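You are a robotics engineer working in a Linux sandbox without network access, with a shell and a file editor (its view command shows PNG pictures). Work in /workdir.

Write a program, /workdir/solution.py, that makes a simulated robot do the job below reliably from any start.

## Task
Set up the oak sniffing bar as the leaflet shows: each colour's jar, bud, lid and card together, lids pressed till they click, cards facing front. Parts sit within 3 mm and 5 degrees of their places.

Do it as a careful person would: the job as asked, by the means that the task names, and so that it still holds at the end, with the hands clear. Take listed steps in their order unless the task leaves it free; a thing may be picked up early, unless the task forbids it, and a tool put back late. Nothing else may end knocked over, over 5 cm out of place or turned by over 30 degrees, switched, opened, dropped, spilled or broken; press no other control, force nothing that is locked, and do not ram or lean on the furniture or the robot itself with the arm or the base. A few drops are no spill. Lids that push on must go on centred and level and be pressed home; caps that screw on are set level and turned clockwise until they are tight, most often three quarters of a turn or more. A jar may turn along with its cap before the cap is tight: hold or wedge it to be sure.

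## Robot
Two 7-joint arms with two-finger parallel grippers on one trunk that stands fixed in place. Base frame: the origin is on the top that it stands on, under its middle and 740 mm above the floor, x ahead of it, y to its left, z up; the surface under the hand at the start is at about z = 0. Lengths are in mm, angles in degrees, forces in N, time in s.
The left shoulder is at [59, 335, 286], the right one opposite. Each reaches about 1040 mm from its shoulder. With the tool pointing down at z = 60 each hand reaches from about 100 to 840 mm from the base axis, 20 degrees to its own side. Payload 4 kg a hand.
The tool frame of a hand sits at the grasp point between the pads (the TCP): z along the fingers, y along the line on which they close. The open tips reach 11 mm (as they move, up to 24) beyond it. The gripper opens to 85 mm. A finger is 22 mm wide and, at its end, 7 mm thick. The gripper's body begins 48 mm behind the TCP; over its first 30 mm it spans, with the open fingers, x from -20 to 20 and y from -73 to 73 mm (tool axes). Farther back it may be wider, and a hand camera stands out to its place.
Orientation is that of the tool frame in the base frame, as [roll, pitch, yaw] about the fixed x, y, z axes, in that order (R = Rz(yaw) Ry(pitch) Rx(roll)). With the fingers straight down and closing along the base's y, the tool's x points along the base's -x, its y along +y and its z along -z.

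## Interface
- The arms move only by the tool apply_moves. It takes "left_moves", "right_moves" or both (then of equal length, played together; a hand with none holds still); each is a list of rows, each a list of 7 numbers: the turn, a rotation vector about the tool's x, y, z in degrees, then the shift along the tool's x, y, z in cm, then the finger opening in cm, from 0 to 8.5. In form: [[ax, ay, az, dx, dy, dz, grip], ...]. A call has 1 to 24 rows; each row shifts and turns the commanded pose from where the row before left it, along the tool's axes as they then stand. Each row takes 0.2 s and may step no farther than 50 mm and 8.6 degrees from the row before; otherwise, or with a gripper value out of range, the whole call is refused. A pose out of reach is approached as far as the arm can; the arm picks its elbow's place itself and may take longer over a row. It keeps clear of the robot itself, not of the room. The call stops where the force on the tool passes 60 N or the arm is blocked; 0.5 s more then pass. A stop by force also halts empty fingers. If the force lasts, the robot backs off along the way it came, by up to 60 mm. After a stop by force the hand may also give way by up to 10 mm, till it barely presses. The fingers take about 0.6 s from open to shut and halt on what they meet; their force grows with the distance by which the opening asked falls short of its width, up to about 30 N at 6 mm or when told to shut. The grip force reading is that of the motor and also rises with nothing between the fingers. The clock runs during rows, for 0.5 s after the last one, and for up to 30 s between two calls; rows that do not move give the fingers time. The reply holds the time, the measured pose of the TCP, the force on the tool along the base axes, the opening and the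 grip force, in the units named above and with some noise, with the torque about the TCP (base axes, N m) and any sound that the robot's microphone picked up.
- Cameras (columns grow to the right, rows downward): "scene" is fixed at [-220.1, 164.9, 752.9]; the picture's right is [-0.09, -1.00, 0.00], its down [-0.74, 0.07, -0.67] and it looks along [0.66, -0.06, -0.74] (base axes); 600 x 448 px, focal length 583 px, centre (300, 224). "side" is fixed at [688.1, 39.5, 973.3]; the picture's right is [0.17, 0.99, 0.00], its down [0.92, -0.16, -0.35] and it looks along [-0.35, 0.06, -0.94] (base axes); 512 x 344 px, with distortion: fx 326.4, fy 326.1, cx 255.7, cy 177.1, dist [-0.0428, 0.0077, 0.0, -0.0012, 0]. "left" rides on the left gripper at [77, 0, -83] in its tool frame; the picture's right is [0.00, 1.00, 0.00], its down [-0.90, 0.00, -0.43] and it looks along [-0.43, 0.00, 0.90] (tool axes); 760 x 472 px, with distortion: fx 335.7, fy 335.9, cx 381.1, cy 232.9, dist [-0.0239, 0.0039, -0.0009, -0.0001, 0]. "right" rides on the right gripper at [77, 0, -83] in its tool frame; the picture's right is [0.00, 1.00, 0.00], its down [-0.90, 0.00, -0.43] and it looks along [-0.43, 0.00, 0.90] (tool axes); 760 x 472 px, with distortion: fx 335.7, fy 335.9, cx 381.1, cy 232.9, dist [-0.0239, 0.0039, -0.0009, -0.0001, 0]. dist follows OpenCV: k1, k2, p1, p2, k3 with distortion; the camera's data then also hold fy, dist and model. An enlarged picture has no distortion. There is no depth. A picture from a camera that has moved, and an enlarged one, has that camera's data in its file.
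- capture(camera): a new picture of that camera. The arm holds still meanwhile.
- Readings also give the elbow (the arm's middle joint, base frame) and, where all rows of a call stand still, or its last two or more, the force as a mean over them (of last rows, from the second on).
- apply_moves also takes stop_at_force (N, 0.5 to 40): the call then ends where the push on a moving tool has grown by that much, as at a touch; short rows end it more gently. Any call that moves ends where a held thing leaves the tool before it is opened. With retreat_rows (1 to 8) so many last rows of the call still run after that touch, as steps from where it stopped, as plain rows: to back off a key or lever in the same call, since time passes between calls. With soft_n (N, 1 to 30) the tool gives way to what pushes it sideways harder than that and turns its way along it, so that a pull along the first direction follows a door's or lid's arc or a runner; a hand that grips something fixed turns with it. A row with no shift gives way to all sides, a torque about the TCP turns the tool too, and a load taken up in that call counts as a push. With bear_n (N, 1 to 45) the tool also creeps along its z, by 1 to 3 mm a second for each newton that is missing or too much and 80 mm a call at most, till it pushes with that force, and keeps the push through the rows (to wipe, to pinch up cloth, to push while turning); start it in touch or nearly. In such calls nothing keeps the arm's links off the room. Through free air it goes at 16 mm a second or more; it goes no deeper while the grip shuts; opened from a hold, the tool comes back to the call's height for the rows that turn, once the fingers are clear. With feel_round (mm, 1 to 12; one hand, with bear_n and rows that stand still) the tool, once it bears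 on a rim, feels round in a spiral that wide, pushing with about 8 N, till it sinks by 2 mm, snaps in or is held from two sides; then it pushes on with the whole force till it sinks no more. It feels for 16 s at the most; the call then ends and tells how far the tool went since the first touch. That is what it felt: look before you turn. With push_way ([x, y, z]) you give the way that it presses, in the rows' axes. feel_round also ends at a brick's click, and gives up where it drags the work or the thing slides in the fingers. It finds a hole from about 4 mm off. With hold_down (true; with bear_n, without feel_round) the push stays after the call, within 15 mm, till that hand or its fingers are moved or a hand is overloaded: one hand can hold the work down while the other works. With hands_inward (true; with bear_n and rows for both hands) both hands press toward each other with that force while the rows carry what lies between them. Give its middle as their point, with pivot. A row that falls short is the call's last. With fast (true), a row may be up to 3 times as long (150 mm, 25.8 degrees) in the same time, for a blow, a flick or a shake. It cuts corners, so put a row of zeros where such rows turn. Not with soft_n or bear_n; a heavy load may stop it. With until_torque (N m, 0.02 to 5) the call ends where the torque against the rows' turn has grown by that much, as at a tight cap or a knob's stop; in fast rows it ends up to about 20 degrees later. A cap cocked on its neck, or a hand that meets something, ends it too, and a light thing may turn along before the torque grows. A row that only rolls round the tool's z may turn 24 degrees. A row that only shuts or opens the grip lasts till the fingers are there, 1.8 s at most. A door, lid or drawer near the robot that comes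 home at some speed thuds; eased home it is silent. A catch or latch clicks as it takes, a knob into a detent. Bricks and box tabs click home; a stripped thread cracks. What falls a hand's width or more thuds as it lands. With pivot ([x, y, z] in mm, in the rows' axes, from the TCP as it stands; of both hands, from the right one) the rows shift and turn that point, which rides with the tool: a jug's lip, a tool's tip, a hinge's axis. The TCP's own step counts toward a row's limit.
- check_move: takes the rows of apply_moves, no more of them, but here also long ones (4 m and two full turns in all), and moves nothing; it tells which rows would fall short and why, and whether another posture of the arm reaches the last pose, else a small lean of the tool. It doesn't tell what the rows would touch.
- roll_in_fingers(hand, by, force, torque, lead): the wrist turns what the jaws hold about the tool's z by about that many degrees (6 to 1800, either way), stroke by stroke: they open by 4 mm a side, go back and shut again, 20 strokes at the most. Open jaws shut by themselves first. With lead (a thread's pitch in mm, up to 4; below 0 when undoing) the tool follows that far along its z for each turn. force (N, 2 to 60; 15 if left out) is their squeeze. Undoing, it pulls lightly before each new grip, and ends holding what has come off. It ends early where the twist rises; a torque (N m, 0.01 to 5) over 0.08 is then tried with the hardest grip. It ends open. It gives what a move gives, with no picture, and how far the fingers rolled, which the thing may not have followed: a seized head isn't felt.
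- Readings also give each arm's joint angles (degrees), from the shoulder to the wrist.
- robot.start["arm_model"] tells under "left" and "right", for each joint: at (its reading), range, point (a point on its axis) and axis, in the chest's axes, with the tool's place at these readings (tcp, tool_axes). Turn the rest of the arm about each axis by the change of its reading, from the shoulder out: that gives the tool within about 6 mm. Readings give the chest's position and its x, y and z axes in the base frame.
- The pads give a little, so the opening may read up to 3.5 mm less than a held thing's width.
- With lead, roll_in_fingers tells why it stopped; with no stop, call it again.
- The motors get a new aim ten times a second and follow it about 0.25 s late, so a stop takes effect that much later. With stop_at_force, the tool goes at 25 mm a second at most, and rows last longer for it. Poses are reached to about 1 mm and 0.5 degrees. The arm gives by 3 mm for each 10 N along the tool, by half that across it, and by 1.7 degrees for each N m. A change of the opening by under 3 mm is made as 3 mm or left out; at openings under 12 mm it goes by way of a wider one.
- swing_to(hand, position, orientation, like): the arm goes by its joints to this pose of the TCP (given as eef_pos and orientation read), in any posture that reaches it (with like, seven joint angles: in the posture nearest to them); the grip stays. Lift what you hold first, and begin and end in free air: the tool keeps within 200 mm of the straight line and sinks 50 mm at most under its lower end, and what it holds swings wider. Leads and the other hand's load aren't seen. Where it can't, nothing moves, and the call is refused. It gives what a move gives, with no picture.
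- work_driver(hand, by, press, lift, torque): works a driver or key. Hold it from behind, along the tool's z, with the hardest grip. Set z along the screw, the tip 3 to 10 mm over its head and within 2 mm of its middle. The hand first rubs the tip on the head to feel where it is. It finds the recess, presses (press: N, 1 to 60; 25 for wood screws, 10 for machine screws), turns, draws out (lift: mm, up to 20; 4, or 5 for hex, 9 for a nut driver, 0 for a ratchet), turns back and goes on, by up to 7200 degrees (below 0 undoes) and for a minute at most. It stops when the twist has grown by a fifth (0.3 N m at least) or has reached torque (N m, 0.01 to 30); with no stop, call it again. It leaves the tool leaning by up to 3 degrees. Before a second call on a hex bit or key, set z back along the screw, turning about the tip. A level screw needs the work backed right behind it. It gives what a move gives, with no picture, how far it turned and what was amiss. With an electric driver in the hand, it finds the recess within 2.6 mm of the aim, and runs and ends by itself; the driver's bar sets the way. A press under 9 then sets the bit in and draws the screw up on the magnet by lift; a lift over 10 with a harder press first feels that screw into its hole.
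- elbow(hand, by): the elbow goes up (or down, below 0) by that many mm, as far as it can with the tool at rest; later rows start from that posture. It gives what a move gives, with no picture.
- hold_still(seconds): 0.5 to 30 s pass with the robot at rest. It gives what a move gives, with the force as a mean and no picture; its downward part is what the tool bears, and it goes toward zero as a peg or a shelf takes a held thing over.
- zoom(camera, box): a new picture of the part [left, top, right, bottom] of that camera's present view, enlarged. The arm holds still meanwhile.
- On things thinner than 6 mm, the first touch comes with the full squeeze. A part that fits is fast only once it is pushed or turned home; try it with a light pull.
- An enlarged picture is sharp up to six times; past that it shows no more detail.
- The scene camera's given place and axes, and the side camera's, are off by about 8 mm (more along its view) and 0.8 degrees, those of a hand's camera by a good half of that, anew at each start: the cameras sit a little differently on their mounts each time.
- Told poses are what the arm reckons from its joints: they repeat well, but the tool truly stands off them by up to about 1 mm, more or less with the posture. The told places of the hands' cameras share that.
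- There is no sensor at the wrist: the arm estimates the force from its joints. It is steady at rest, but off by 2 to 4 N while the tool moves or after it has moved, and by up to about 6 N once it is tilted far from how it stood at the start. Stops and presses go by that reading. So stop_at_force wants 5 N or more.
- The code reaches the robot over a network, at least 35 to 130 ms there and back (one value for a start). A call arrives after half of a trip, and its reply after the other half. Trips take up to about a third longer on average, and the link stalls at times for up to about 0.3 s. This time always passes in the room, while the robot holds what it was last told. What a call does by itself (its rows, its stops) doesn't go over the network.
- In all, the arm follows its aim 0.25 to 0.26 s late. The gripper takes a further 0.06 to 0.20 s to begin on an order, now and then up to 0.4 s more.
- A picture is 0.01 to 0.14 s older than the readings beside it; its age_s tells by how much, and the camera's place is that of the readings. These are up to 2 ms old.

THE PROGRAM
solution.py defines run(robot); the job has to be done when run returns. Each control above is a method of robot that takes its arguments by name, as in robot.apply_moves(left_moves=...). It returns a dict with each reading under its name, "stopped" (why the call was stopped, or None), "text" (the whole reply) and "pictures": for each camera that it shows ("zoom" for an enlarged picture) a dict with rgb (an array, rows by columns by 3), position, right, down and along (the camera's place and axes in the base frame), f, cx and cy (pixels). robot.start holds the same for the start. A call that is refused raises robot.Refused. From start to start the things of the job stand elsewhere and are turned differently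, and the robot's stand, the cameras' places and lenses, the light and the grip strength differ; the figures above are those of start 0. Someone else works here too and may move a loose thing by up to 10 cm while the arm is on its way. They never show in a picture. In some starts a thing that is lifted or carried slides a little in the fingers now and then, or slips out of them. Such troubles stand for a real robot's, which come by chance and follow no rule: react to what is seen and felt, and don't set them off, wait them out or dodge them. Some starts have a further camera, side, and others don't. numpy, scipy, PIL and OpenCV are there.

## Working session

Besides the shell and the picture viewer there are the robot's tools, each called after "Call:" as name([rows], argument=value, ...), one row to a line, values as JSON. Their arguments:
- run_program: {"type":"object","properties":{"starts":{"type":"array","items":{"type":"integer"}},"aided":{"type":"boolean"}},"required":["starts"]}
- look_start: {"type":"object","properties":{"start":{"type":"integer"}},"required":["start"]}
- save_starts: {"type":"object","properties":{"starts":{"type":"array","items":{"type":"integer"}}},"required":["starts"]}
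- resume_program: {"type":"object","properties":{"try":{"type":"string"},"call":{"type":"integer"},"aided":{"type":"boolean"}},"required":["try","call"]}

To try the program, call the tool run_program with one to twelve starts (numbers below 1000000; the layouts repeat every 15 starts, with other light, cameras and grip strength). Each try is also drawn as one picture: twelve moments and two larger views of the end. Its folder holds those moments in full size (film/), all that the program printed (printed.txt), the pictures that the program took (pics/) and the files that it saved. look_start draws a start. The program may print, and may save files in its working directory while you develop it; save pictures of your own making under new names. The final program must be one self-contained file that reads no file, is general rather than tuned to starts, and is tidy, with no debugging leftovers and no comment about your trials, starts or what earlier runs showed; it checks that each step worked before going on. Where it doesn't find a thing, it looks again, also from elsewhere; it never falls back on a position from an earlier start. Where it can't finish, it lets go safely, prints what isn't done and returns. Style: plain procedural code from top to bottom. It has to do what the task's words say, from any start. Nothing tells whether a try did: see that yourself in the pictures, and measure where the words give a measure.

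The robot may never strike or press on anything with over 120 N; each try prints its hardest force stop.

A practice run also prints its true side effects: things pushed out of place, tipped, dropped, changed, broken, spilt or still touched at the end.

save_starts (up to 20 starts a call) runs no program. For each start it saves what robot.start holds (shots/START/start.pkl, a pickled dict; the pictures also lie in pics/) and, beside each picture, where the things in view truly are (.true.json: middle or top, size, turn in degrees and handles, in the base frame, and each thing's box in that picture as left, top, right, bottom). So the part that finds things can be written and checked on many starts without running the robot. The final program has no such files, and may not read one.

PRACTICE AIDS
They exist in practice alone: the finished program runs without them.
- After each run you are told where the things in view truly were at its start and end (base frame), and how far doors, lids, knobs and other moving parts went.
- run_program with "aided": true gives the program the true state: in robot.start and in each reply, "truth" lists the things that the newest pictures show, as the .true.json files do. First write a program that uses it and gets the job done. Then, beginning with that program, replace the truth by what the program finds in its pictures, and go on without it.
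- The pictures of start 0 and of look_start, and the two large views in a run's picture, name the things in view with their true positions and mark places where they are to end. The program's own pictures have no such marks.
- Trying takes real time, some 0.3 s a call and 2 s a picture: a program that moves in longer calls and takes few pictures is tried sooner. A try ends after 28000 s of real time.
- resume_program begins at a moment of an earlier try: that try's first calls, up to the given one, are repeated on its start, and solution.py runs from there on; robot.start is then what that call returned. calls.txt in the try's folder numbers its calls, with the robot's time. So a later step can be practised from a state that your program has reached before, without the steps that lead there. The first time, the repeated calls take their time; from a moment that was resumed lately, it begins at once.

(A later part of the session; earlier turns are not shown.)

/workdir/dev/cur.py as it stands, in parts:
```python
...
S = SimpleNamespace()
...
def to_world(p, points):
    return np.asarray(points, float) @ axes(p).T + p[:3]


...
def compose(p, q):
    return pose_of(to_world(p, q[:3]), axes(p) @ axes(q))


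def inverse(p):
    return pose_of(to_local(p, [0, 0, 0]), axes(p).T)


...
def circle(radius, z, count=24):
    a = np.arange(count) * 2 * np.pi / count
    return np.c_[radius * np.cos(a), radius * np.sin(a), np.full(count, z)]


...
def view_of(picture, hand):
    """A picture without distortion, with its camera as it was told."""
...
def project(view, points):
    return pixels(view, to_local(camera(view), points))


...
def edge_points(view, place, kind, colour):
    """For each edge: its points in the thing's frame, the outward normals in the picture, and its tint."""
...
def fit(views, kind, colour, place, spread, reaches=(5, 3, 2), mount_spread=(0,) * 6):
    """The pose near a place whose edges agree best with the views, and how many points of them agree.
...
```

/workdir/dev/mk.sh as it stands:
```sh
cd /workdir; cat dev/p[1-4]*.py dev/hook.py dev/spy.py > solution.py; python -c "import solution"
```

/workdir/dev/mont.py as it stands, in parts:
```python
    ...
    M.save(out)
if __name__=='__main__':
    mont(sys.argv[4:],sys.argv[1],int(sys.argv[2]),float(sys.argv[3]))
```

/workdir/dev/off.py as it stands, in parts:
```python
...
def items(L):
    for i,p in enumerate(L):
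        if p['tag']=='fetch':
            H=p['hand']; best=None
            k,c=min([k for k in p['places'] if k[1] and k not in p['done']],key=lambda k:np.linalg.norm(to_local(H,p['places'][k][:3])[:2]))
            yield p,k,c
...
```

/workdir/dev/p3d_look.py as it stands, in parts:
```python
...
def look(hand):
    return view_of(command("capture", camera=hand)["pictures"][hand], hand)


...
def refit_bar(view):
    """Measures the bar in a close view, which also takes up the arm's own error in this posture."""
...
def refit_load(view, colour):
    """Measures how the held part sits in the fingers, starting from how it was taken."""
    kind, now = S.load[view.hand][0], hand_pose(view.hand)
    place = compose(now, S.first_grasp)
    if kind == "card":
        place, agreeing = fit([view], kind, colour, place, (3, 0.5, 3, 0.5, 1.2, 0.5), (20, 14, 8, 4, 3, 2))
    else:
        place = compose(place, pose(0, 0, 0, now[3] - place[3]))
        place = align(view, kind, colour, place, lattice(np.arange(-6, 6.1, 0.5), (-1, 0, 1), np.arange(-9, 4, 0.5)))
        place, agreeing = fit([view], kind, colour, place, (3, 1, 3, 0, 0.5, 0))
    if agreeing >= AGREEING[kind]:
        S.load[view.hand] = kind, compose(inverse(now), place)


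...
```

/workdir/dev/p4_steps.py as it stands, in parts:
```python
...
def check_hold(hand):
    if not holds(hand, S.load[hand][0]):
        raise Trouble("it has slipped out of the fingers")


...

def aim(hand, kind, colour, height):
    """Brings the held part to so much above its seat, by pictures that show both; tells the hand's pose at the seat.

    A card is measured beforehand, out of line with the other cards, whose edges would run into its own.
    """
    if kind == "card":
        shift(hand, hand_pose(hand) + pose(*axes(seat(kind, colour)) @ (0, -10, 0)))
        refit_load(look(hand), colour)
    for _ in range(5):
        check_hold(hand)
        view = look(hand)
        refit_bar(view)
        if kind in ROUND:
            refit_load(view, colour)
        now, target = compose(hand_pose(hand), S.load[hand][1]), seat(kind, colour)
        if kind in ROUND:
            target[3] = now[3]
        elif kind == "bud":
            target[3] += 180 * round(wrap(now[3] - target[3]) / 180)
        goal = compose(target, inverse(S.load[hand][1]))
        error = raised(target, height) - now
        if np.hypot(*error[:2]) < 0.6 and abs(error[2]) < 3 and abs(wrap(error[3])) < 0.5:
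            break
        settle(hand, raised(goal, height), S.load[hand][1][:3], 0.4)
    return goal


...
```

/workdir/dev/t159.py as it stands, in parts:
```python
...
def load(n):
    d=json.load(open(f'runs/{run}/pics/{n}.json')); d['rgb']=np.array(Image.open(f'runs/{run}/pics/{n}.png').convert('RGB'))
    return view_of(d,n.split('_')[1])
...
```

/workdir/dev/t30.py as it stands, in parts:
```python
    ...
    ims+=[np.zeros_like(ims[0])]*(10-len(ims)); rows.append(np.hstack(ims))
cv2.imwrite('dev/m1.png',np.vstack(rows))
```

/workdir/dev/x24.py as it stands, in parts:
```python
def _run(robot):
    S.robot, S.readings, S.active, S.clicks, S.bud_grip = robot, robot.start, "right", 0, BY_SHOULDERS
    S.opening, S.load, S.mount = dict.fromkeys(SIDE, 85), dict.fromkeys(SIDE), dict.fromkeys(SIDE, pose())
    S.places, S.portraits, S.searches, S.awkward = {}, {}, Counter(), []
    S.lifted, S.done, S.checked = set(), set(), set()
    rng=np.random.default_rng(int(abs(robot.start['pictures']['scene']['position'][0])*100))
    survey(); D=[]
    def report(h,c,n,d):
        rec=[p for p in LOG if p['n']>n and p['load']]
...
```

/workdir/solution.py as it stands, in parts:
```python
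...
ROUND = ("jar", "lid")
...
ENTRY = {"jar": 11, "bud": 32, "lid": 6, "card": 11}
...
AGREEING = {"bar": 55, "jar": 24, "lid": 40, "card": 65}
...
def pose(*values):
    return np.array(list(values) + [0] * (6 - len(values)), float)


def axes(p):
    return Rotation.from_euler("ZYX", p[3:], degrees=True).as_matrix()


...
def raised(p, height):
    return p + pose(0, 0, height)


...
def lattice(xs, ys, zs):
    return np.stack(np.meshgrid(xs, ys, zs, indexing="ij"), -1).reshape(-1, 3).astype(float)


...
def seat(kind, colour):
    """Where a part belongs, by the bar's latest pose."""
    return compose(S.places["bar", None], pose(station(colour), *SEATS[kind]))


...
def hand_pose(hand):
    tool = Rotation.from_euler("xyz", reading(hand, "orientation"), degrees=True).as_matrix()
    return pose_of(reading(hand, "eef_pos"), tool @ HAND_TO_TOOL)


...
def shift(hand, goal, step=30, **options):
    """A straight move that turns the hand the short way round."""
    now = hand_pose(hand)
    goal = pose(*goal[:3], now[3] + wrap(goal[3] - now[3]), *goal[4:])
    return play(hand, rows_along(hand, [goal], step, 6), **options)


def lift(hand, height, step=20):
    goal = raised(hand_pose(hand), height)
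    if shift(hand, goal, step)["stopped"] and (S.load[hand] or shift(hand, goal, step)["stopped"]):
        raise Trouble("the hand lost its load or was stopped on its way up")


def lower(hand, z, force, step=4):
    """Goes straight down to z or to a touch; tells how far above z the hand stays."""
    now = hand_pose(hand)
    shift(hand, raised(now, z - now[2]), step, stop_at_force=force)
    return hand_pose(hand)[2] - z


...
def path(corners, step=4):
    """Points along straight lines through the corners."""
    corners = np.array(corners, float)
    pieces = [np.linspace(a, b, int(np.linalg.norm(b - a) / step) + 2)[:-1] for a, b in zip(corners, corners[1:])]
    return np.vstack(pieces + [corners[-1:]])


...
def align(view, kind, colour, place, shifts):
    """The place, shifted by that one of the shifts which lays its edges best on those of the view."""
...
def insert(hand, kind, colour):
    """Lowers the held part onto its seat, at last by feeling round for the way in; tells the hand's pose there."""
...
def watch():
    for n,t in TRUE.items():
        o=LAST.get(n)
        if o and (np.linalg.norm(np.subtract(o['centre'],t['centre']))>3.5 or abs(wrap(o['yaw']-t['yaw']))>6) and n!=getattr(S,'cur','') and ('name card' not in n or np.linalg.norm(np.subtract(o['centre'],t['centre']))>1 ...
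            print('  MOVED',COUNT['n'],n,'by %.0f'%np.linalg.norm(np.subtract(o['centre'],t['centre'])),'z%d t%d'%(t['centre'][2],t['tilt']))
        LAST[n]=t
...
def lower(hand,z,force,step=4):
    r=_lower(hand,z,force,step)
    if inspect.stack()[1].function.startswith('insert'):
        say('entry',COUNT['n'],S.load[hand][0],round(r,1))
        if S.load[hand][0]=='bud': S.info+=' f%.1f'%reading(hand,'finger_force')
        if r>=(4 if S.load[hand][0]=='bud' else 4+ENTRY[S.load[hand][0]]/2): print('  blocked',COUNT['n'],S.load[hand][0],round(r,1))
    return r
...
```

Call:
run_program(starts=[159,150,151,157], aided=true)

```text
start 159: the program ran to its end; ended at 444 s after 348 calls; force stops 0; side effects: none; picture: runs/121_start159/film.png
truly, at the start (base frame, mm): oak jar bar middle [360.0, -47.0, 14.0], turned -48.0 degrees; green sniffing jar middle [54.0, 110.0, 26.0], turned -51.0 degrees; green bud middle [476.0, -345.0, 14.0], turned 47.0 degrees; green name card middle [560.0, -210.0, 63.0], turned -51.0 degrees; orange sniffing jar middle [179.0, 91.0, 26.0], turned -41.0 degrees; orange bud middle [395.0, -293.0, 14.0], turned 61.0 degrees; orange name card middle [589.0, -186.0, 63.0], turned -51.0 degrees; purple sniffing jar middle [134.0, -54.0, 26.0], turned -52.0 degrees; purple bud middle [436.0, -319.0, 14.0], turned 75.0 degrees; purple name card middle [530.0, -234.0, 63.0], turned -51.0 degrees; green lens lid middle [247.0, 203.0, 8.0], turned -49.0 degrees; orange lens lid middle [123.0, 156.0, 8.0], turned -65.0 degrees; purple lens lid middle [191.0, 319.0, 8.0], turned -23.0 degrees; leaflet middle [550.0, 138.0, 133.0], turned -49.0 degrees; sample tray middle [435.0, -319.0, 4.0], turned -33.0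 degrees; card holder middle [559.0, -211.0, 13.0], turned -51.0 degrees
truly, at the end (base frame, mm): oak jar bar middle [360.0, -47.0, 14.0], turned -48.0 degrees; green sniffing jar middle [54.0, 110.0, 26.0], turned -51.0 degrees; green bud middle [476.0, -345.0, 14.0], turned 47.0 degrees; green name card middle [329.0, 55.0, 72.0], turned -48.0 degrees; orange sniffing jar middle [179.0, 91.0, 26.0], turned -41.0 degrees; orange bud middle [395.0, -293.0, 14.0], turned 61.0 degrees; orange name card middle [392.0, -18.0, 73.0], turned -48.0 degrees; purple sniffing jar middle [134.0, -54.0, 26.0], turned -52.0 degrees; purple bud middle [436.0, -319.0, 14.0], turned 75.0 degrees; purple name card middle [456.0, -89.0, 73.0], turned -47.0 degrees; green lens lid middle [247.0, 203.0, 8.0], turned -49.0 degrees; orange lens lid middle [123.0, 156.0, 8.0], turned -65.0 degrees; purple lens lid middle [191.0, 319.0, 8.0], turned -23.0 degrees; card holder middle [558.0, -211.0, 13.0], turned -51.0 degrees; leaflet middle [550.0, 138.0, 133.0], turned -49.0 degrees; sample tray middle [435.0, -319.0, 4.0], turned -33.0 degrees
g r want [0. 0. 0.] got [ 0.4 -1.1 -0.5] -0,0,0 y0 t1
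  MOVED 123 green name card by 21 z73 t1
o r want [0. 0. 0.] got [ 0.2 -0.3 -1.2] 0,-4,-0 y0 t5
  MOVED 149 orange name card by 20 z72 t5
p r want [0. 0. 0.] got [ 1.2 -0.  -0.8] -0,5,-0 y0 t5
  MOVED 185 purple name card by 21 z72 t5
g r want [-5.3  0.3  2.6] got [-4.2  0.8  0.7] -1,-5,-0 y0 t5
  MOVED 216 green name card by 18 z72 t5
o r want [-7.9 -5.2  2.8] got [-7.7 -4.9  1.3] -0,1,0 y0 t1
  MOVED 245 orange name card by 19 z73 t1
p r want [-2.2 -1.1  2.9] got [-1.5 -1.6  1.7] -0,5,-0 y0 t5
  MOVED 270 purple name card by 21 z72 t5
g r want [-0.8 -5.6 -0.7] got [-1.7 -4.9 -2. ] -1,3,-0 y0 t5
  MOVED 295 green name card by 20 z72 t5
o r want [-6.5 -0.5  1.5] got [-6.4 -2.4  1.4] -0,1,0 y0 t1
  MOVED 325 orange name card by 20 z73 t1
p r want [-1.1 -3.9  0.2] got [-1.1 -4.  -1.1] -1,1,0 y1 t1

348 443.8

start 150: the program ran to its end; ended at 393 s after 311 calls; force stops 0; side effects: none; picture: runs/121_start150/film.png
truly, at the start (base frame, mm): oak jar bar middle [427.0, 78.0, 14.0], turned -153.0 degrees; green sniffing jar middle [426.0, 439.0, 26.0], turned -171.0 degrees; green bud middle [125.0, 28.0, 14.0], turned -36.0 degrees; green name card middle [247.0, -126.0, 63.0], turned -124.0 degrees; orange sniffing jar middle [540.0, 270.0, 26.0], turned -126.0 degrees; orange bud middle [167.0, 114.0, 14.0], turned -22.0 degrees; orange name card middle [279.0, -147.0, 63.0], turned -124.0 degrees; purple sniffing jar middle [398.0, 336.0, 26.0], turned -161.0 degrees; purple bud middle [146.0, 71.0, 14.0], turned -8.0 degrees; purple name card middle [216.0, -105.0, 63.0], turned -124.0 degrees; green lens lid middle [660.0, 173.0, 8.0], turned -133.0 degrees; orange lens lid middle [514.0, 365.0, 8.0], turned -129.0 degrees;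 purple lens lid middle [743.0, 212.0, 8.0], turned -165.0 degrees; leaflet middle [572.0, -139.0, 133.0], turned -139.0 degrees; card holder middle [246.0, -125.0, 13.0], turned -124.0 degrees; sample tray middle [146.0, 71.0, 4.0], turned -116.0 degrees
truly, at the end (base frame, mm): oak jar bar middle [427.0, 78.0, 14.0], turned -153.0 degrees; green sniffing jar middle [426.0, 439.0, 26.0], turned -171.0 degrees; green bud middle [125.0, 28.0, 14.0], turned -36.0 degrees; green name card middle [532.0, 82.0, 73.0], turned -153.0 degrees; orange sniffing jar middle [540.0, 270.0, 26.0], turned -126.0 degrees; orange bud middle [167.0, 114.0, 14.0], turned -22.0 degrees; orange name card middle [447.0, 39.0, 73.0], turned -153.0 degrees; purple sniffing jar middle [398.0, 336.0, 26.0], turned -161.0 degrees; purple bud middle [146.0, 71.0, 14.0], turned -8.0 degrees; purple name card middle [363.0, -7.0, 72.0], turned -153.0 degrees; green lens lid middle [660.0, 173.0, 8.0], turned -133.0 degrees; orange lens lid middle [514.0, 365.0, 8.0], turned -129.0 degrees; purple lens lid middle [743.0, 212.0, 8.0], turned -165.0 degrees; card holder middle [246.0, -125.0, 13.0], turned -124.0 degrees; leaflet middle [572.0, -139.0, 133.0], turned -139.0 degrees; sample tray middle [146.0, 71.0, 4.0], turned -116.0 degrees
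g r want [0. 0. 0.] got [ 0.1 -0.7 -0.6] 1,4,-0 y0 t5
  MOVED 110 green name card by 20 z72 t5
o r want [0. 0. 0.] got [ 0.1 -1.1 -0.2] -0,2,0 y0 t1
  MOVED 139 orange name card by 20 z73 t1
p r want [0. 0. 0.] got [ 0.4 -1.1 -0.2] 0,1,0 y0 t1
  MOVED 171 purple name card by 19 z73 t1
g r want [ 1.9 -3.3  0.3] got [ 1.4 -2.9  0.1] 1,-4,-0 y0 t5
  MOVED 196 green name card by 20 z72 t5
o r want [ 0.8 -6.5 -2. ] got [-0.5 -2.  -1.6] 1,2,0 y0 t1
  MOVED 218 orange name card by 15 z73 t1
p r want [ 1.8 -4.4 -2. ] got [ 2.1 -5.4 -2.2] 0,1,0 y-1 t1
  MOVED 247 purple name card by 20 z73 t1
g r want [ 0.9 -1.  -1.1] got [ 1.2 -1.9 -1.2] 1,2,0 y0 t1
  MOVED 274 green name card by 20 z73 t1
o r want [ 4.  -3.8 -0.6] got [ 5.4 -4.8 -0.9] -0,2,0 y0 t1
  MOVED 299 orange name card by 19 z73 t1
p r want [ 0.1 -2.6  0.3] got [-0.3 -3.9  0.3] -0,5,-0 y0 t5

311 393.0

start 151: the program ran to its end; ended at 408 s after 343 calls; force stops 0; side effects: none; picture: runs/121_start151/film.png
truly, at the start (base frame, mm): oak jar bar middle [340.0, -18.0, 14.0], turned -20.0 degrees; green sniffing jar middle [48.0, 102.0, 26.0], turned -55.0 degrees; green bud middle [416.0, -390.0, 14.0], turned 56.0 degrees; green name card middle [544.0, -236.0, 63.0], turned -75.0 degrees; orange sniffing jar middle [146.0, 86.0, 26.0], turned -26.0 degrees; orange bud middle [328.0, -351.0, 14.0], turned 70.0 degrees; orange name card middle [580.0, -227.0, 63.0], turned -75.0 degrees; purple sniffing jar middle [130.0, -114.0, 26.0], turned -61.0 degrees; purple bud middle [372.0, -371.0, 14.0], turned 84.0 degrees; purple name card middle [507.0, -246.0, 63.0], turned -75.0 degrees; green lens lid middle [205.0, 165.0, 8.0], turned -62.0 degrees; orange lens lid middle [112.0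, 182.0, 8.0], turned -45.0 degrees; purple lens lid middle [184.0, 311.0, 8.0], turned -40.0 degrees; leaflet middle [510.0, 179.0, 133.0], turned -50.0 degrees; card holder middle [542.0, -237.0, 13.0], turned -75.0 degrees; sample tray middle [372.0, -371.0, 4.0], turned -24.0 degrees
truly, at the end (base frame, mm): oak jar bar middle [340.0, -18.0, 14.0], turned -20.0 degrees; green sniffing jar middle [48.0, 102.0, 26.0], turned -55.0 degrees; green bud middle [416.0, -390.0, 14.0], turned 56.0 degrees; green name card middle [264.0, 55.0, 73.0], turned -20.0 degrees; orange sniffing jar middle [146.0, 86.0, 26.0], turned -26.0 degrees; orange bud middle [328.0, -351.0, 14.0], turned 70.0 degrees; orange name card middle [355.0, 23.0, 73.0], turned -20.0 degrees; purple sniffing jar middle [130.0, -114.0, 26.0], turned -61.0 degrees; purple bud middle [372.0, -371.0, 14.0], turned 84.0 degrees; purple name card middle [507.0, -248.0, 63.0], turned -74.0 degrees; green lens lid middle [205.0, 165.0, 8.0], turned -62.0 degrees; orange lens lid middle [112.0, 182.0, 8.0], turned -45.0 degrees; purple lens lid middle [184.0, 311.0, 8.0], turned -40.0 degrees; leaflet middle [510.0, 179.0, 133.0], turned -50.0 degrees; card holder middle [542.0, -237.0, 13.0], turned -74.0 degrees; sample tray middle [372.0, -371.0, 4.0], turned -24.0 degrees
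g r want [0. 0. 0.] got [ 1.2 -1.4 -0.1] -1,-5,-1 y0 t5
  MOVED 110 green name card by 21 z72 t5
o r want [0. 0. 0.] got [ 0.7 -1.3 -0.2] -1,4,-1 y0 t5
  MOVED 135 orange name card by 21 z72 t5
  blocked 150 card 10.0
  blocked 158 card 9.5
  blocked 173 card 19.3
  blocked 182 card 10.4
  blocked 197 card 20.6
  blocked 208 card 9.6
  blocked 219 card 18.2
Trouble with the purple: it does not go in
   at 220
  MOVED 240 purple name card by 246 z63 t2
g r want [-5.1 -4.4  1.3] got [-6.2 -5.   1.2] -0,1,0 y0 t1
  MOVED 266 green name card by 19 z73 t1
o r want [ 1.3 -3.9  0.8] got [ 0.7 -5.2  0.6] -0,5,-1 y0 t5
  MOVED 293 orange name card by 21 z72 t5
g r want [ 7.4 -5.3 -2.5] got [ 7.1 -6.4 -2.6] -0,1,0 y0 t1
  MOVED 314 green name card by 19 z73 t1
o r want [ 4.8  0.9 -2.1] got [ 4.5 -0.4 -2.2] 0,2,0 y0 t1

343 407.8

start 157: the program ran to its end; ended at 442 s after 374 calls; force stops 0; side effects: none; picture: runs/121_start157/film.png
truly, at the start (base frame, mm): oak jar bar middle [442.0, 55.0, 14.0], turned -76.0 degrees; green sniffing jar middle [206.0, 356.0, 26.0], turned -114.0 degrees; green bud middle [259.0, -323.0, 14.0], turned -6.0 degrees; green name card middle [500.0, -216.0, 63.0], turned -76.0 degrees; orange sniffing jar middle [403.0, 293.0, 26.0], turned -96.0 degrees; orange bud middle [252.0, -228.0, 14.0], turned 8.0 degrees; orange name card middle [537.0, -207.0, 63.0], turned -76.0 degrees; purple sniffing jar middle [292.0, 244.0, 26.0], turned -84.0 degrees; purple bud middle [255.0, -275.0, 14.0], turned 22.0 degrees; purple name card middle [463.0, -225.0, 63.0], turned -76.0 degrees; green lens lid middle [491.0, 287.0, 8.0], turned -85.0 degrees; orange lens lid middle [348.0, 370.0, 8.0], turned -76.0 degrees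; purple lens lid middle [552.0, 377.0, 8.0], turned -113.0 degrees; card holder middle [499.0, -216.0, 13.0], turned -76.0 degrees; leaflet middle [695.0, 92.0, 133.0], turned -87.0 degrees; sample tray middle [255.0, -276.0, 4.0], turned -86.0 degrees
truly, at the end (base frame, mm): oak jar bar middle [442.0, 55.0, 14.0], turned -76.0 degrees; green sniffing jar middle [206.0, 356.0, 26.0], turned -114.0 degrees; green bud middle [259.0, -323.0, 14.0], turned -6.0 degrees; green name card middle [465.0, 157.0, 78.0], turned -75.0 degrees; orange sniffing jar middle [403.0, 293.0, 26.0], turned -96.0 degrees; orange bud middle [252.0, -228.0, 14.0], turned 8.0 degrees; orange name card middle [484.0, 66.0, 73.0], turned -76.0 degrees; purple sniffing jar middle [292.0, 244.0, 26.0], turned -84.0 degrees; purple bud middle [255.0, -275.0, 14.0], turned 22.0 degrees; purple name card middle [510.0, -27.0, 72.0], turned -76.0 degrees; green lens lid middle [491.0, 287.0, 8.0], turned -85.0 degrees; orange lens lid middle [348.0, 370.0, 8.0], turned -76.0 degrees; purple lens lid middle [552.0, 377.0, 8.0], turned -113.0 degrees; leaflet middle [695.0, 92.0, 133.0], turned -87.0 degrees; card holder middle [501.0, -216.0, 13.0], turned -76.0 degrees; sample tray middle [255.0, -276.0, 4.0], turned -86.0 degrees
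g r want [0. 0. 0.] got [ 0.2 -0.5 -0.2] -1,5,-0 y0 t5
  MOVED 110 green name card by 21 z72 t5
o r want [0. 0. 0.] got [-0.5 -1.   0.1] 0,4,-0 y0 t5
  MOVED 137 orange name card by 20 z72 t5
p r want [0. 0. 0.] got [ 0.2 -0.5 -0.2] 1,4,-0 y0 t5
  MOVED 169 purple name card by 19 z72 t5
  blocked 177 card 17.1
g r want [-6.1 -6.8  1.6] got [-7.9  4.9 -0.4] 2,5,6 y1 t13
o r want [ 6.9 -5.8 -3.1] got [ 7.7 -6.8 -3.1] -1,5,-0 y0 t5
  MOVED 247 orange name card by 20 z72 t5
p r want [ 5.  -0.6 -0.7] got [ 5.9 -1.4 -0.8] 0,1,0 y0 t1
  MOVED 295 purple name card by 20 z73 t1
g r want [ 1.5 -0.8 -1.5] got [0. 0. 0.] 3,5,6 y1 t13
  MOVED 322 green name card by 19 z78 t13
o r want [-0.8 -0.8  0.9] got [-1.1 -2.4  0.7] -1,1,0 y0 t1
  MOVED 356 orange name card by 20 z73 t1
p r want [-1.8 -0.   1.2] got [-1.1 -1.   1.2] 0,4,-0 y0 t5

374 441.8
```

```bash
cd /workdir && sed -n 136,160p runs/121_start151/trace.txt | cut -c1-190; cat > dev/t41.py <<'E'
import sys, pickle, numpy as np
exec(''.join(open(f'dev/{p}.py').read() for p in 'p1_head p2_move p3a_view p3b_find p3c_fit p3d_look p4_steps'.split()))
np.set_printoptions(precision=2,suppress=True,linewidth=150)
def prep(p):
    p=dict(p); p['rgb']=cv2.imdecode(p['jpg'],1); S.mount={p['cam']:p['mount']}; S.places=p['places']; S.done=p['done']; return view_of(p,p['cam'])
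def draw(v,places,box=(330,100,440,450),k=3):
    im=cv2.resize((np.clip(v.soft/1.9,0,1)*255).astype(np.uint8)[box[1]:box[3],box[0]:box[2]],None,fx=k,fy=k,interpolation=cv2.INTER_CUBIC)
    for pl,col in zip(places,[(255,0,0),(0,0,255),(0,160,0)]):
        for pts,_,_ in edge_points(v,pl,'card','green'):
            for u in (project(v,to_world(pl,pts))-box[:2]+.5)*k: cv2.circle(im,tuple(int(x) for x in u),1,col,-1)
    return im
if __name__=='__main__':
    ims=[]
    for st,idx in ((157,3),(157,6),(150,4),(159,3),(151,1)):
        D=pickle.load(open(f'runs/121_start{st}/cards.pkl','rb')); p,g,d,c=D[idx]; v=prep(p); p0=compose(p['hand'],g)
        q,a=fit([v],'card',c,p0,(3, 0.5, 3, 0.5, 1.2, 0.5), (20, 14, 8, 4, 3, 2)); print(st,idx,inverse(d),compose(inverse(p0),q),a)
        ims.append(draw(v,[q]))
    cv2.imwrite('dev/m1.png',np.hstack(ims)[...,::-1])
E
python3 dev/t41.py; ls runs/121_start151/pics | grep png | sed -n 36,70p | tr '\n' ' '
```

```text
136 shift<settle<reach_for<fetch r [ 505.7 -246.8  159.7  -74.6    0.1    0.1] gap 22.1/0.1 ask 22.0 F[-0.3, -1.1, 1.4] q[-30, 55, -80, 96, 56, 78, 46]   
137 look<reach_for<fetch<fetch r [ 505.7 -246.8  159.7  -74.6    0.1    0.1] gap 22.1/0.1 ask 22.0 F[-0.3, -1.1, 1.4] q[-30, 55, -80, 96, 56, 78, 46]   
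138 shift<lower<lower<fetch r [ 505.6 -246.6  116.8  -74.6    0.1    0.1] gap 22.1/0.1 ask 22.0 F[-1.0, 0.4, 1.7] q[-29, 59, -77, 99, 60, 74, 43]   
139 set_opening<fetch<fetch<first r [ 505.6 -246.6  116.8  -74.6    0.1    0.1] gap 2.9/29.9 ask 0.0 F[-0.9, 0.3, 1.6] q[-29, 59, -77, 99, 60, 74, 43]   
140 shift<lift<fetch<fetch r [ 506.  -247.   157.2  -74.6    0.1    0.1] gap 2.9/29.3 ask 0.0 F[1.0, 1.4, 0.7] q[-30, 55, -79, 96, 56, 77, 46]   
141 approach<carry<put<first r [ 506.  -247.   157.2  -74.6    0.1    0.1] gap 2.9/29.3 ask 0.0 F[1.0, 1.4, 0.7] q[-30, 55, -79, 96, 56, 77, 46]   every row is in reach
142 follow<approach<carry<put r [446.  -10.3 181.7 -19.7  -0.1   0.1] gap 2.9/30.3 ask 0.0 F[-0.7, 1.3, -0.3] q[2, 60, -84, 84, 60, 87, 74]   
143 shift<aim<insert<put r [442.8 -19.8 182.6 -19.8  -0.1   0.1] gap 2.9/29.4 ask 0.0 F[-0.4, 2.0, 0.3] q[1, 60, -84, 86, 59, 87, 74]   
144 look<aim<insert<put r [442.8 -19.8 182.6 -19.8  -0.1   0.1] gap 2.9/29.4 ask 0.0 F[-0.4, 2.0, 0.3] q[1, 60, -84, 86, 59, 87, 74]   
145 look<aim<insert<put r [442.8 -19.8 182.6 -19.8  -0.1   0.1] gap 2.9/29.4 ask 0.0 F[-0.4, 2.0, 0.3] q[1, 60, -84, 86, 59, 87, 74]   
146 shift<settle<aim<insert r [448.2 -10.6 139.1 -19.7   1.5  -0.5] gap 2.9/29.7 ask 0.0 F[0.2, 0.0, 1.6] q[2, 64, -82, 86, 62, 84, 74]   
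147 shift<settle<aim<insert r [449.3 -11.1 140.5 -19.2   1.4  -0. ] gap 2.9/30.0 ask 0.0 F[-0.5, 0.5, 1.3] q[2, 64, -82, 86, 62, 84, 75]   
148 shift<settle<aim<insert r [448.4 -10.8 140.5 -19.2   1.4  -0. ] gap 2.9/29.5 ask 0.0 F[-0.8, 0.4, 1.2] q[2, 64, -82, 86, 62, 84, 74]   
149 look<aim<insert<put r [448.4 -10.8 140.5 -19.2   1.4  -0. ] gap 2.9/29.5 ask 0.0 F[-0.8, 0.4, 1.2] q[2, 64, -82, 86, 62, 84, 74]   
150 shift<lower<lower<insert r [447.7 -10.4 127.2 -19.2   1.1  -0.2] gap 2.9/29.5 ask 0.0 F[-1.4, 0.7, 1.2] q[2, 65, -81, 87, 63, 82, 74] stopped in row 8 (right hand): the force on the tool
151 shift<lift<insert<put r [448.  -10.8 137.2 -19.2   1.2  -0.1] gap 2.9/29.6 ask 0.0 F[-1.0, 1.3, -0.3] q[2, 64, -81, 87, 62, 83, 74]   
152 shift<aim<insert<put r [445.7 -19.7 139.1 -19.2   0.8   0.2] gap 2.9/29.5 ask 0.0 F[0.1, 1.9, 3.1] q[1, 63, -82, 89, 62, 83, 74]   
153 look<aim<insert<put r [445.7 -19.7 139.1 -19.2   0.8   0.2] gap 2.9/29.5 ask 0.0 F[0.1, 1.9, 3.1] q[1, 63, -82, 89, 62, 83, 74]   
154 look<aim<insert<put r [445.7 -19.7 139.1 -19.2   0.8   0.2] gap 2.9/29.5 ask 0.0 F[0.1, 1.9, 3.1] q[1, 63, -82, 89, 62, 83, 74]   
155 shift<settle<aim<insert r [446.5 -11.6 139.5 -19.7   1.4  -0.8] gap 2.9/29.7 ask 0.0 F[-1.9, 0.1, 0.3] q[2, 63, -81, 86, 61, 84, 74]   
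156 shift<settle<aim<insert r [448.1 -10.9 141.  -19.7   1.5  -0.7] gap 2.9/29.2 ask 0.0 F[-2.1, 0.3, -0.2] q[2, 63, -81, 86, 61, 84, 75]   
157 look<aim<insert<put r [448.1 -10.9 141.  -19.7   1.5  -0.7] gap 2.9/29.2 ask 0.0 F[-2.1, 0.3, -0.2] q[2, 63, -81, 86, 61, 84, 75]   
158 shift<lower<lower<insert r [448.  -10.1 127.7 -19.7   1.4  -0.7] gap 2.9/29.9 ask 0.0 F[-2.4, -0.3, 2.4] q[3, 64, -80, 86, 62, 82, 74] stopped in row 8 (right hand): the force on the too
159 shift<lift<insert<put r [448.4 -11.3 137.8 -19.7   1.5  -0.6] gap 2.9/29.6 ask 0.0 F[-1.4, -0.4, 0.1] q[2, 63, -80, 86, 61, 83, 75]   
160 shift<aim<insert<put r [445.6 -19.4 139.3 -19.4   1.1   0.2] gap 3.1/30.0 ask 0.0 F[-1.3, -0.6, 4.1] q[0, 63, -81, 88, 61, 82, 74]   
157 3 [-6.06 -0.03 -6.76  0.02  1.56 -0.17] [-7.88  0.49  4.88 -0.55 -0.45  0.03] 126
157 6 [ 1.5   0.36 -0.83 -0.09 -1.54  0.01] [-2.91  0.86  5.82  0.14 -1.8   0.05] 63
150 4 [ 0.82 -0.01 -6.5   0.1  -2.01 -0.  ] [ 0.57  0.73 -7.33  0.15 -2.09 -0.  ] 135
159 3 [-5.28 -0.12  0.34 -0.01  2.63 -0.15] [-4.24  0.25  0.85 -0.11  0.66 -0.07] 126
151 1 [0. 0. 0. 0. 0. 0.] [ 0.71 -0.39 -1.31  0.3  -0.17 -0.05] 121
148_right.png 157_right.png 160_right.png 162_right.png 170_right.png 171_right.png 176_right.png 180_right.png 181_right.png 184_right.png 188_right.png 189_right.png 196_right.png 199_right.png 204_right.png 205_right.png 208_right.png 214_right.png 215_right.png 221_right.png 230_right.png 231_right.png 235_right.png 241_right.png 242_right.png 249_right.png 272_right.png 273_right.png 276_right.png 285_right.png 300_right.png 301_right.png 307_right.png 316_right.png 328_right.png 
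```

View /workdir/dev/m1.png

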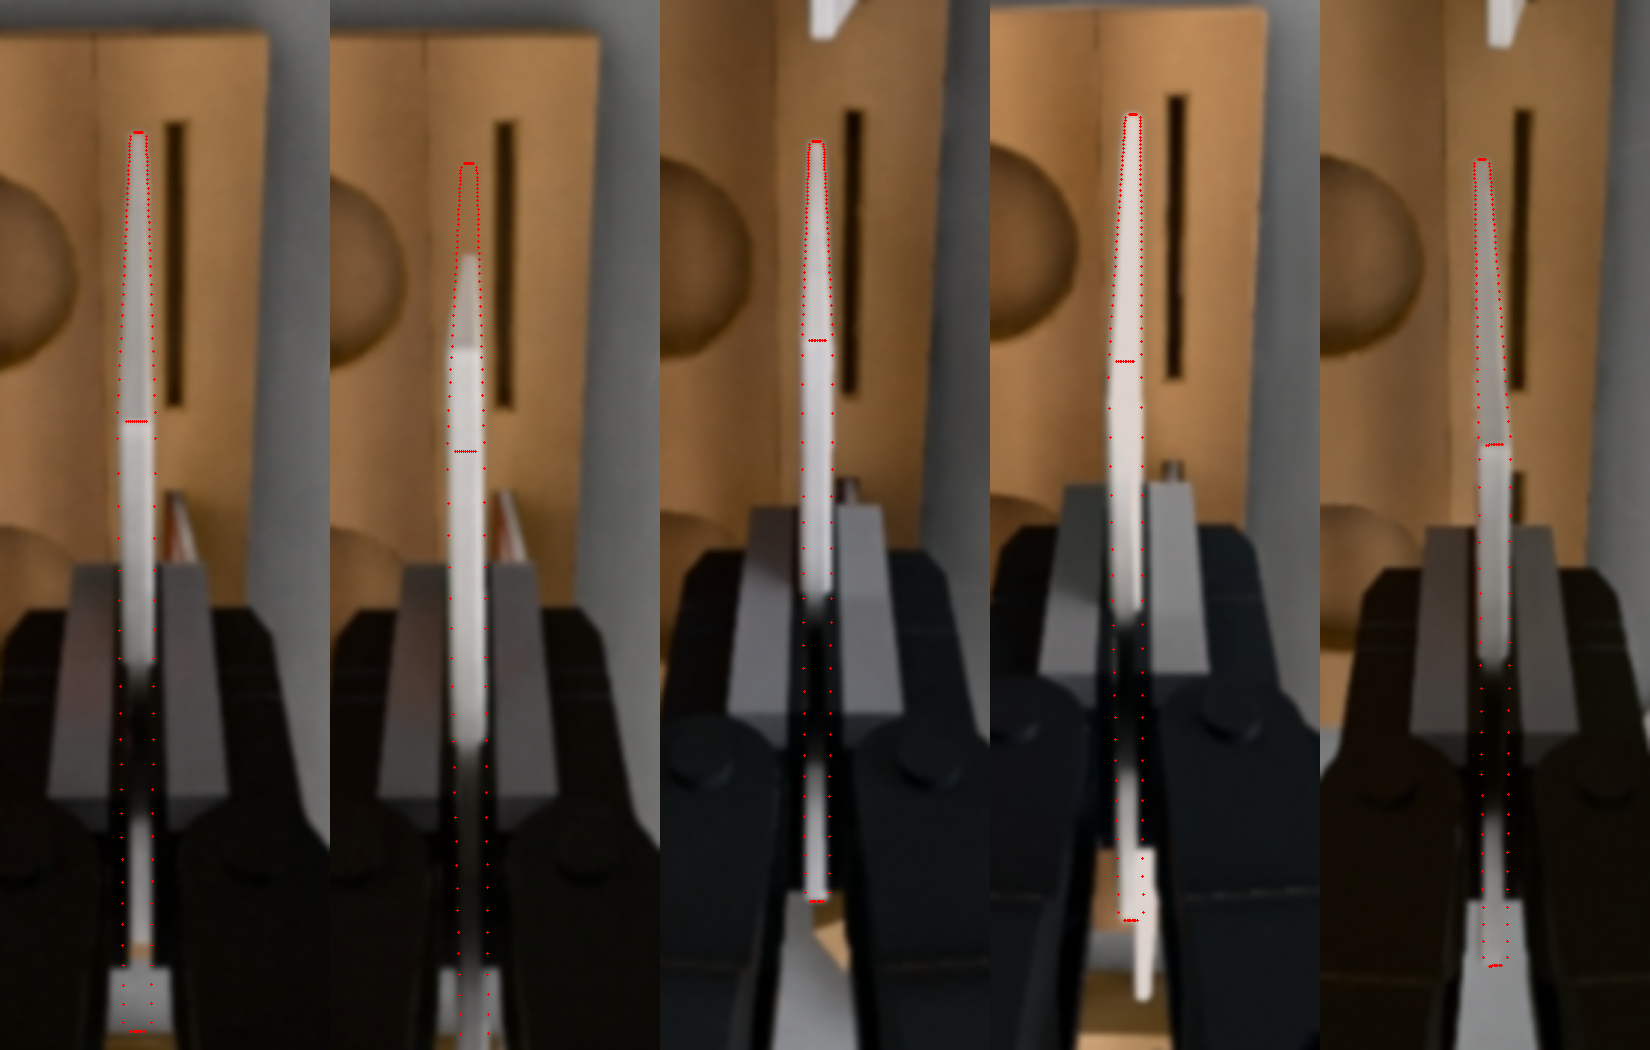

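```bash
cd /workdir && cp dev/sol_120.py solution.py && cat > dev/t42.py <<'E'
import sys; sys.path.insert(0,'dev')
from t41 import *
data=[]
for st in (150,151,157,159):
    for i,(p,g,d,c) in enumerate(pickle.load(open(f'runs/121_start{st}/cards.pkl','rb'))):
        if (st,i)!=(157,6): data.append((p,g,inverse(d),c))
V={'old':((2,.5,1.5,.5,.5,.5),(16,8,4,3,2),0),'wide':((3,.5,3,.5,1.2,.5),(20,14,8,4,3,2),0),
 'felt.5':((3,.5,.3,.5,.5,.5),(20,14,8,4,3,2),1),'felt1':((3,.5,.3,.5,1,.5),(20,14,8,4,3,2),1),'felt0':((3,.5,0,.5,.7,.5),(20,14,8,4,3,2),1)}
for name,(sp,re,felt) in V.items():
    E=[]
    for p,g,w,c in data:
        v=prep(p); p0=compose(p['hand'],g)
        q,a=fit([v],'card',c,raised(p0,felt*(w[2]-.5)),sp,re); E.append(np.r_[(compose(inverse(p0),q)-w)[[0,2,4]],a])
    E=np.array(E); print(name,'mean',E.mean(0),'sd',E.std(0),'min',E.min(0),'max',E.max(0))
E
python3 dev/t42.py
```

```text
old mean [ -0.46   0.49  -0.27 127.47] sd [1.93 3.32 0.96 8.99] min [ -7.47  -1.86  -2.15 107.  ] max [  1.35  12.82   2.48 138.  ]
wide mean [  0.08  -0.14  -0.51 130.31] sd [0.73 2.56 0.61 6.32] min [ -1.82  -1.85  -2.01 116.  ] max [  1.36  11.63   0.07 138.  ]
felt.5 mean [  0.18  -0.77  -0.39 130.75] sd [0.6  0.44 0.47 5.84] min [ -1.06  -1.55  -1.6  119.  ] max [  1.34   0.14   0.07 138.  ]
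felt1 mean [  0.18  -0.75  -0.41 130.47] sd [0.6  0.43 0.46 5.63] min [ -1.07  -1.55  -1.4  119.  ] max [  1.35   0.13   0.07 138.  ]
felt0 mean [  0.11  -0.5   -0.4  125.  ] sd [0.6  0.   0.43 5.64] min [ -1.13  -0.5   -1.47 111.  ] max [  1.26  -0.5    0.8  137.  ]
```

```bash
cd /workdir && python3 - <<'E'
def sub(f,a,b):
    t=open(f).read(); assert t.count(a)==1,(f,a,t.count(a)); open(f,'w').write(t.replace(a,b))
sub('dev/p4_steps.py','''def aim(hand, kind, colour, height):
    """Brings the held part to so much above its seat, by pictures that show both; tells the hand's pose at the seat.

    A card is measured beforehand, out of line with the other cards, whose edges would run into its own.
    """
    if kind == "card":
        shift(hand, hand_pose(hand) + pose(*axes(seat(kind, colour)) @ (0, -10, 0)))
        refit_load(look(hand), colour)
    for _ in range(5):
        check_hold(hand)
        view = look(hand)
        refit_bar(view)
        if kind in ROUND:
            refit_load(view, colour)
''','''def gauge_card(hand, colour):
    """Measures how a card sits in the fingers: its height by a touch on the bar, the rest by a picture.

    This is done in front of its slot, where the edges of the other cards do not run into its own.
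    """
    touch = compose(compose(seat("card", colour), pose(0, -10, ENTRY["card"])), inverse(S.first_grasp))
    shift(hand, raised(touch, 24))
    slid = lower(hand, touch[2] - 8, 8, 3) - 8
    lift(hand, 12)
    rough = raised(compose(hand_pose(hand), S.first_grasp), -slid)
    place, agreeing = fit([look(hand)], "card", colour, rough, (3, 0.5, 0.3, 0.5, 1, 0.5), (20, 14, 8, 4, 3, 2))
    S.load[hand] = "card", compose(inverse(hand_pose(hand)), place if agreeing >= AGREEING["card"] else rough)


def aim(hand, kind, colour, height):
    """Brings the held part to so much above its seat, by pictures that show both; tells the hand's pose at the seat."""
    for count in range(5):
        check_hold(hand)
        view = look(hand)
        refit_bar(view)
        if kind in ROUND:
            refit_load(view, colour)
        elif kind == "card" and count == 0:
            gauge_card(hand, colour)
''')
sub('dev/p3d_look.py','''    """Measures how the held part sits in the fingers, starting from how it was taken."""
    kind, now = S.load[view.hand][0], hand_pose(view.hand)
    place = compose(now, S.first_grasp)
    if kind == "card":
        place, agreeing = fit([view], kind, colour, place, (3, 0.5, 3, 0.5, 1.2, 0.5), (20, 14, 8, 4, 3, 2))
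    else:
        place = compose(place, pose(0, 0, 0, now[3] - place[3]))
        place = align(view, kind, colour, place, lattice(np.arange(-6, 6.1, 0.5), (-1, 0, 1), np.arange(-9, 4, 0.5)))
        place, agreeing = fit([view], kind, colour, place, (3, 1, 3, 0, 0.5, 0))
''','''    """Measures how a jar or a lid sits in the fingers, starting from how it was taken."""
    kind, now = S.load[view.hand][0], hand_pose(view.hand)
    place = compose(now, S.first_grasp)
    place = compose(place, pose(0, 0, 0, now[3] - place[3]))
    place = align(view, kind, colour, place, lattice(np.arange(-6, 6.1, 0.5), (-1, 0, 1), np.arange(-9, 4, 0.5)))
    place, agreeing = fit([view], kind, colour, place, (3, 1, 3, 0, 0.5, 0))
''')
sub('dev/x24.py','def _run(robot):','def watch(): pass\ndef _run(robot):')
E
sh dev/mk.sh && cat dev/x24.py >> solution.py && python3 -c "import solution"
```

```text
(no output)
```

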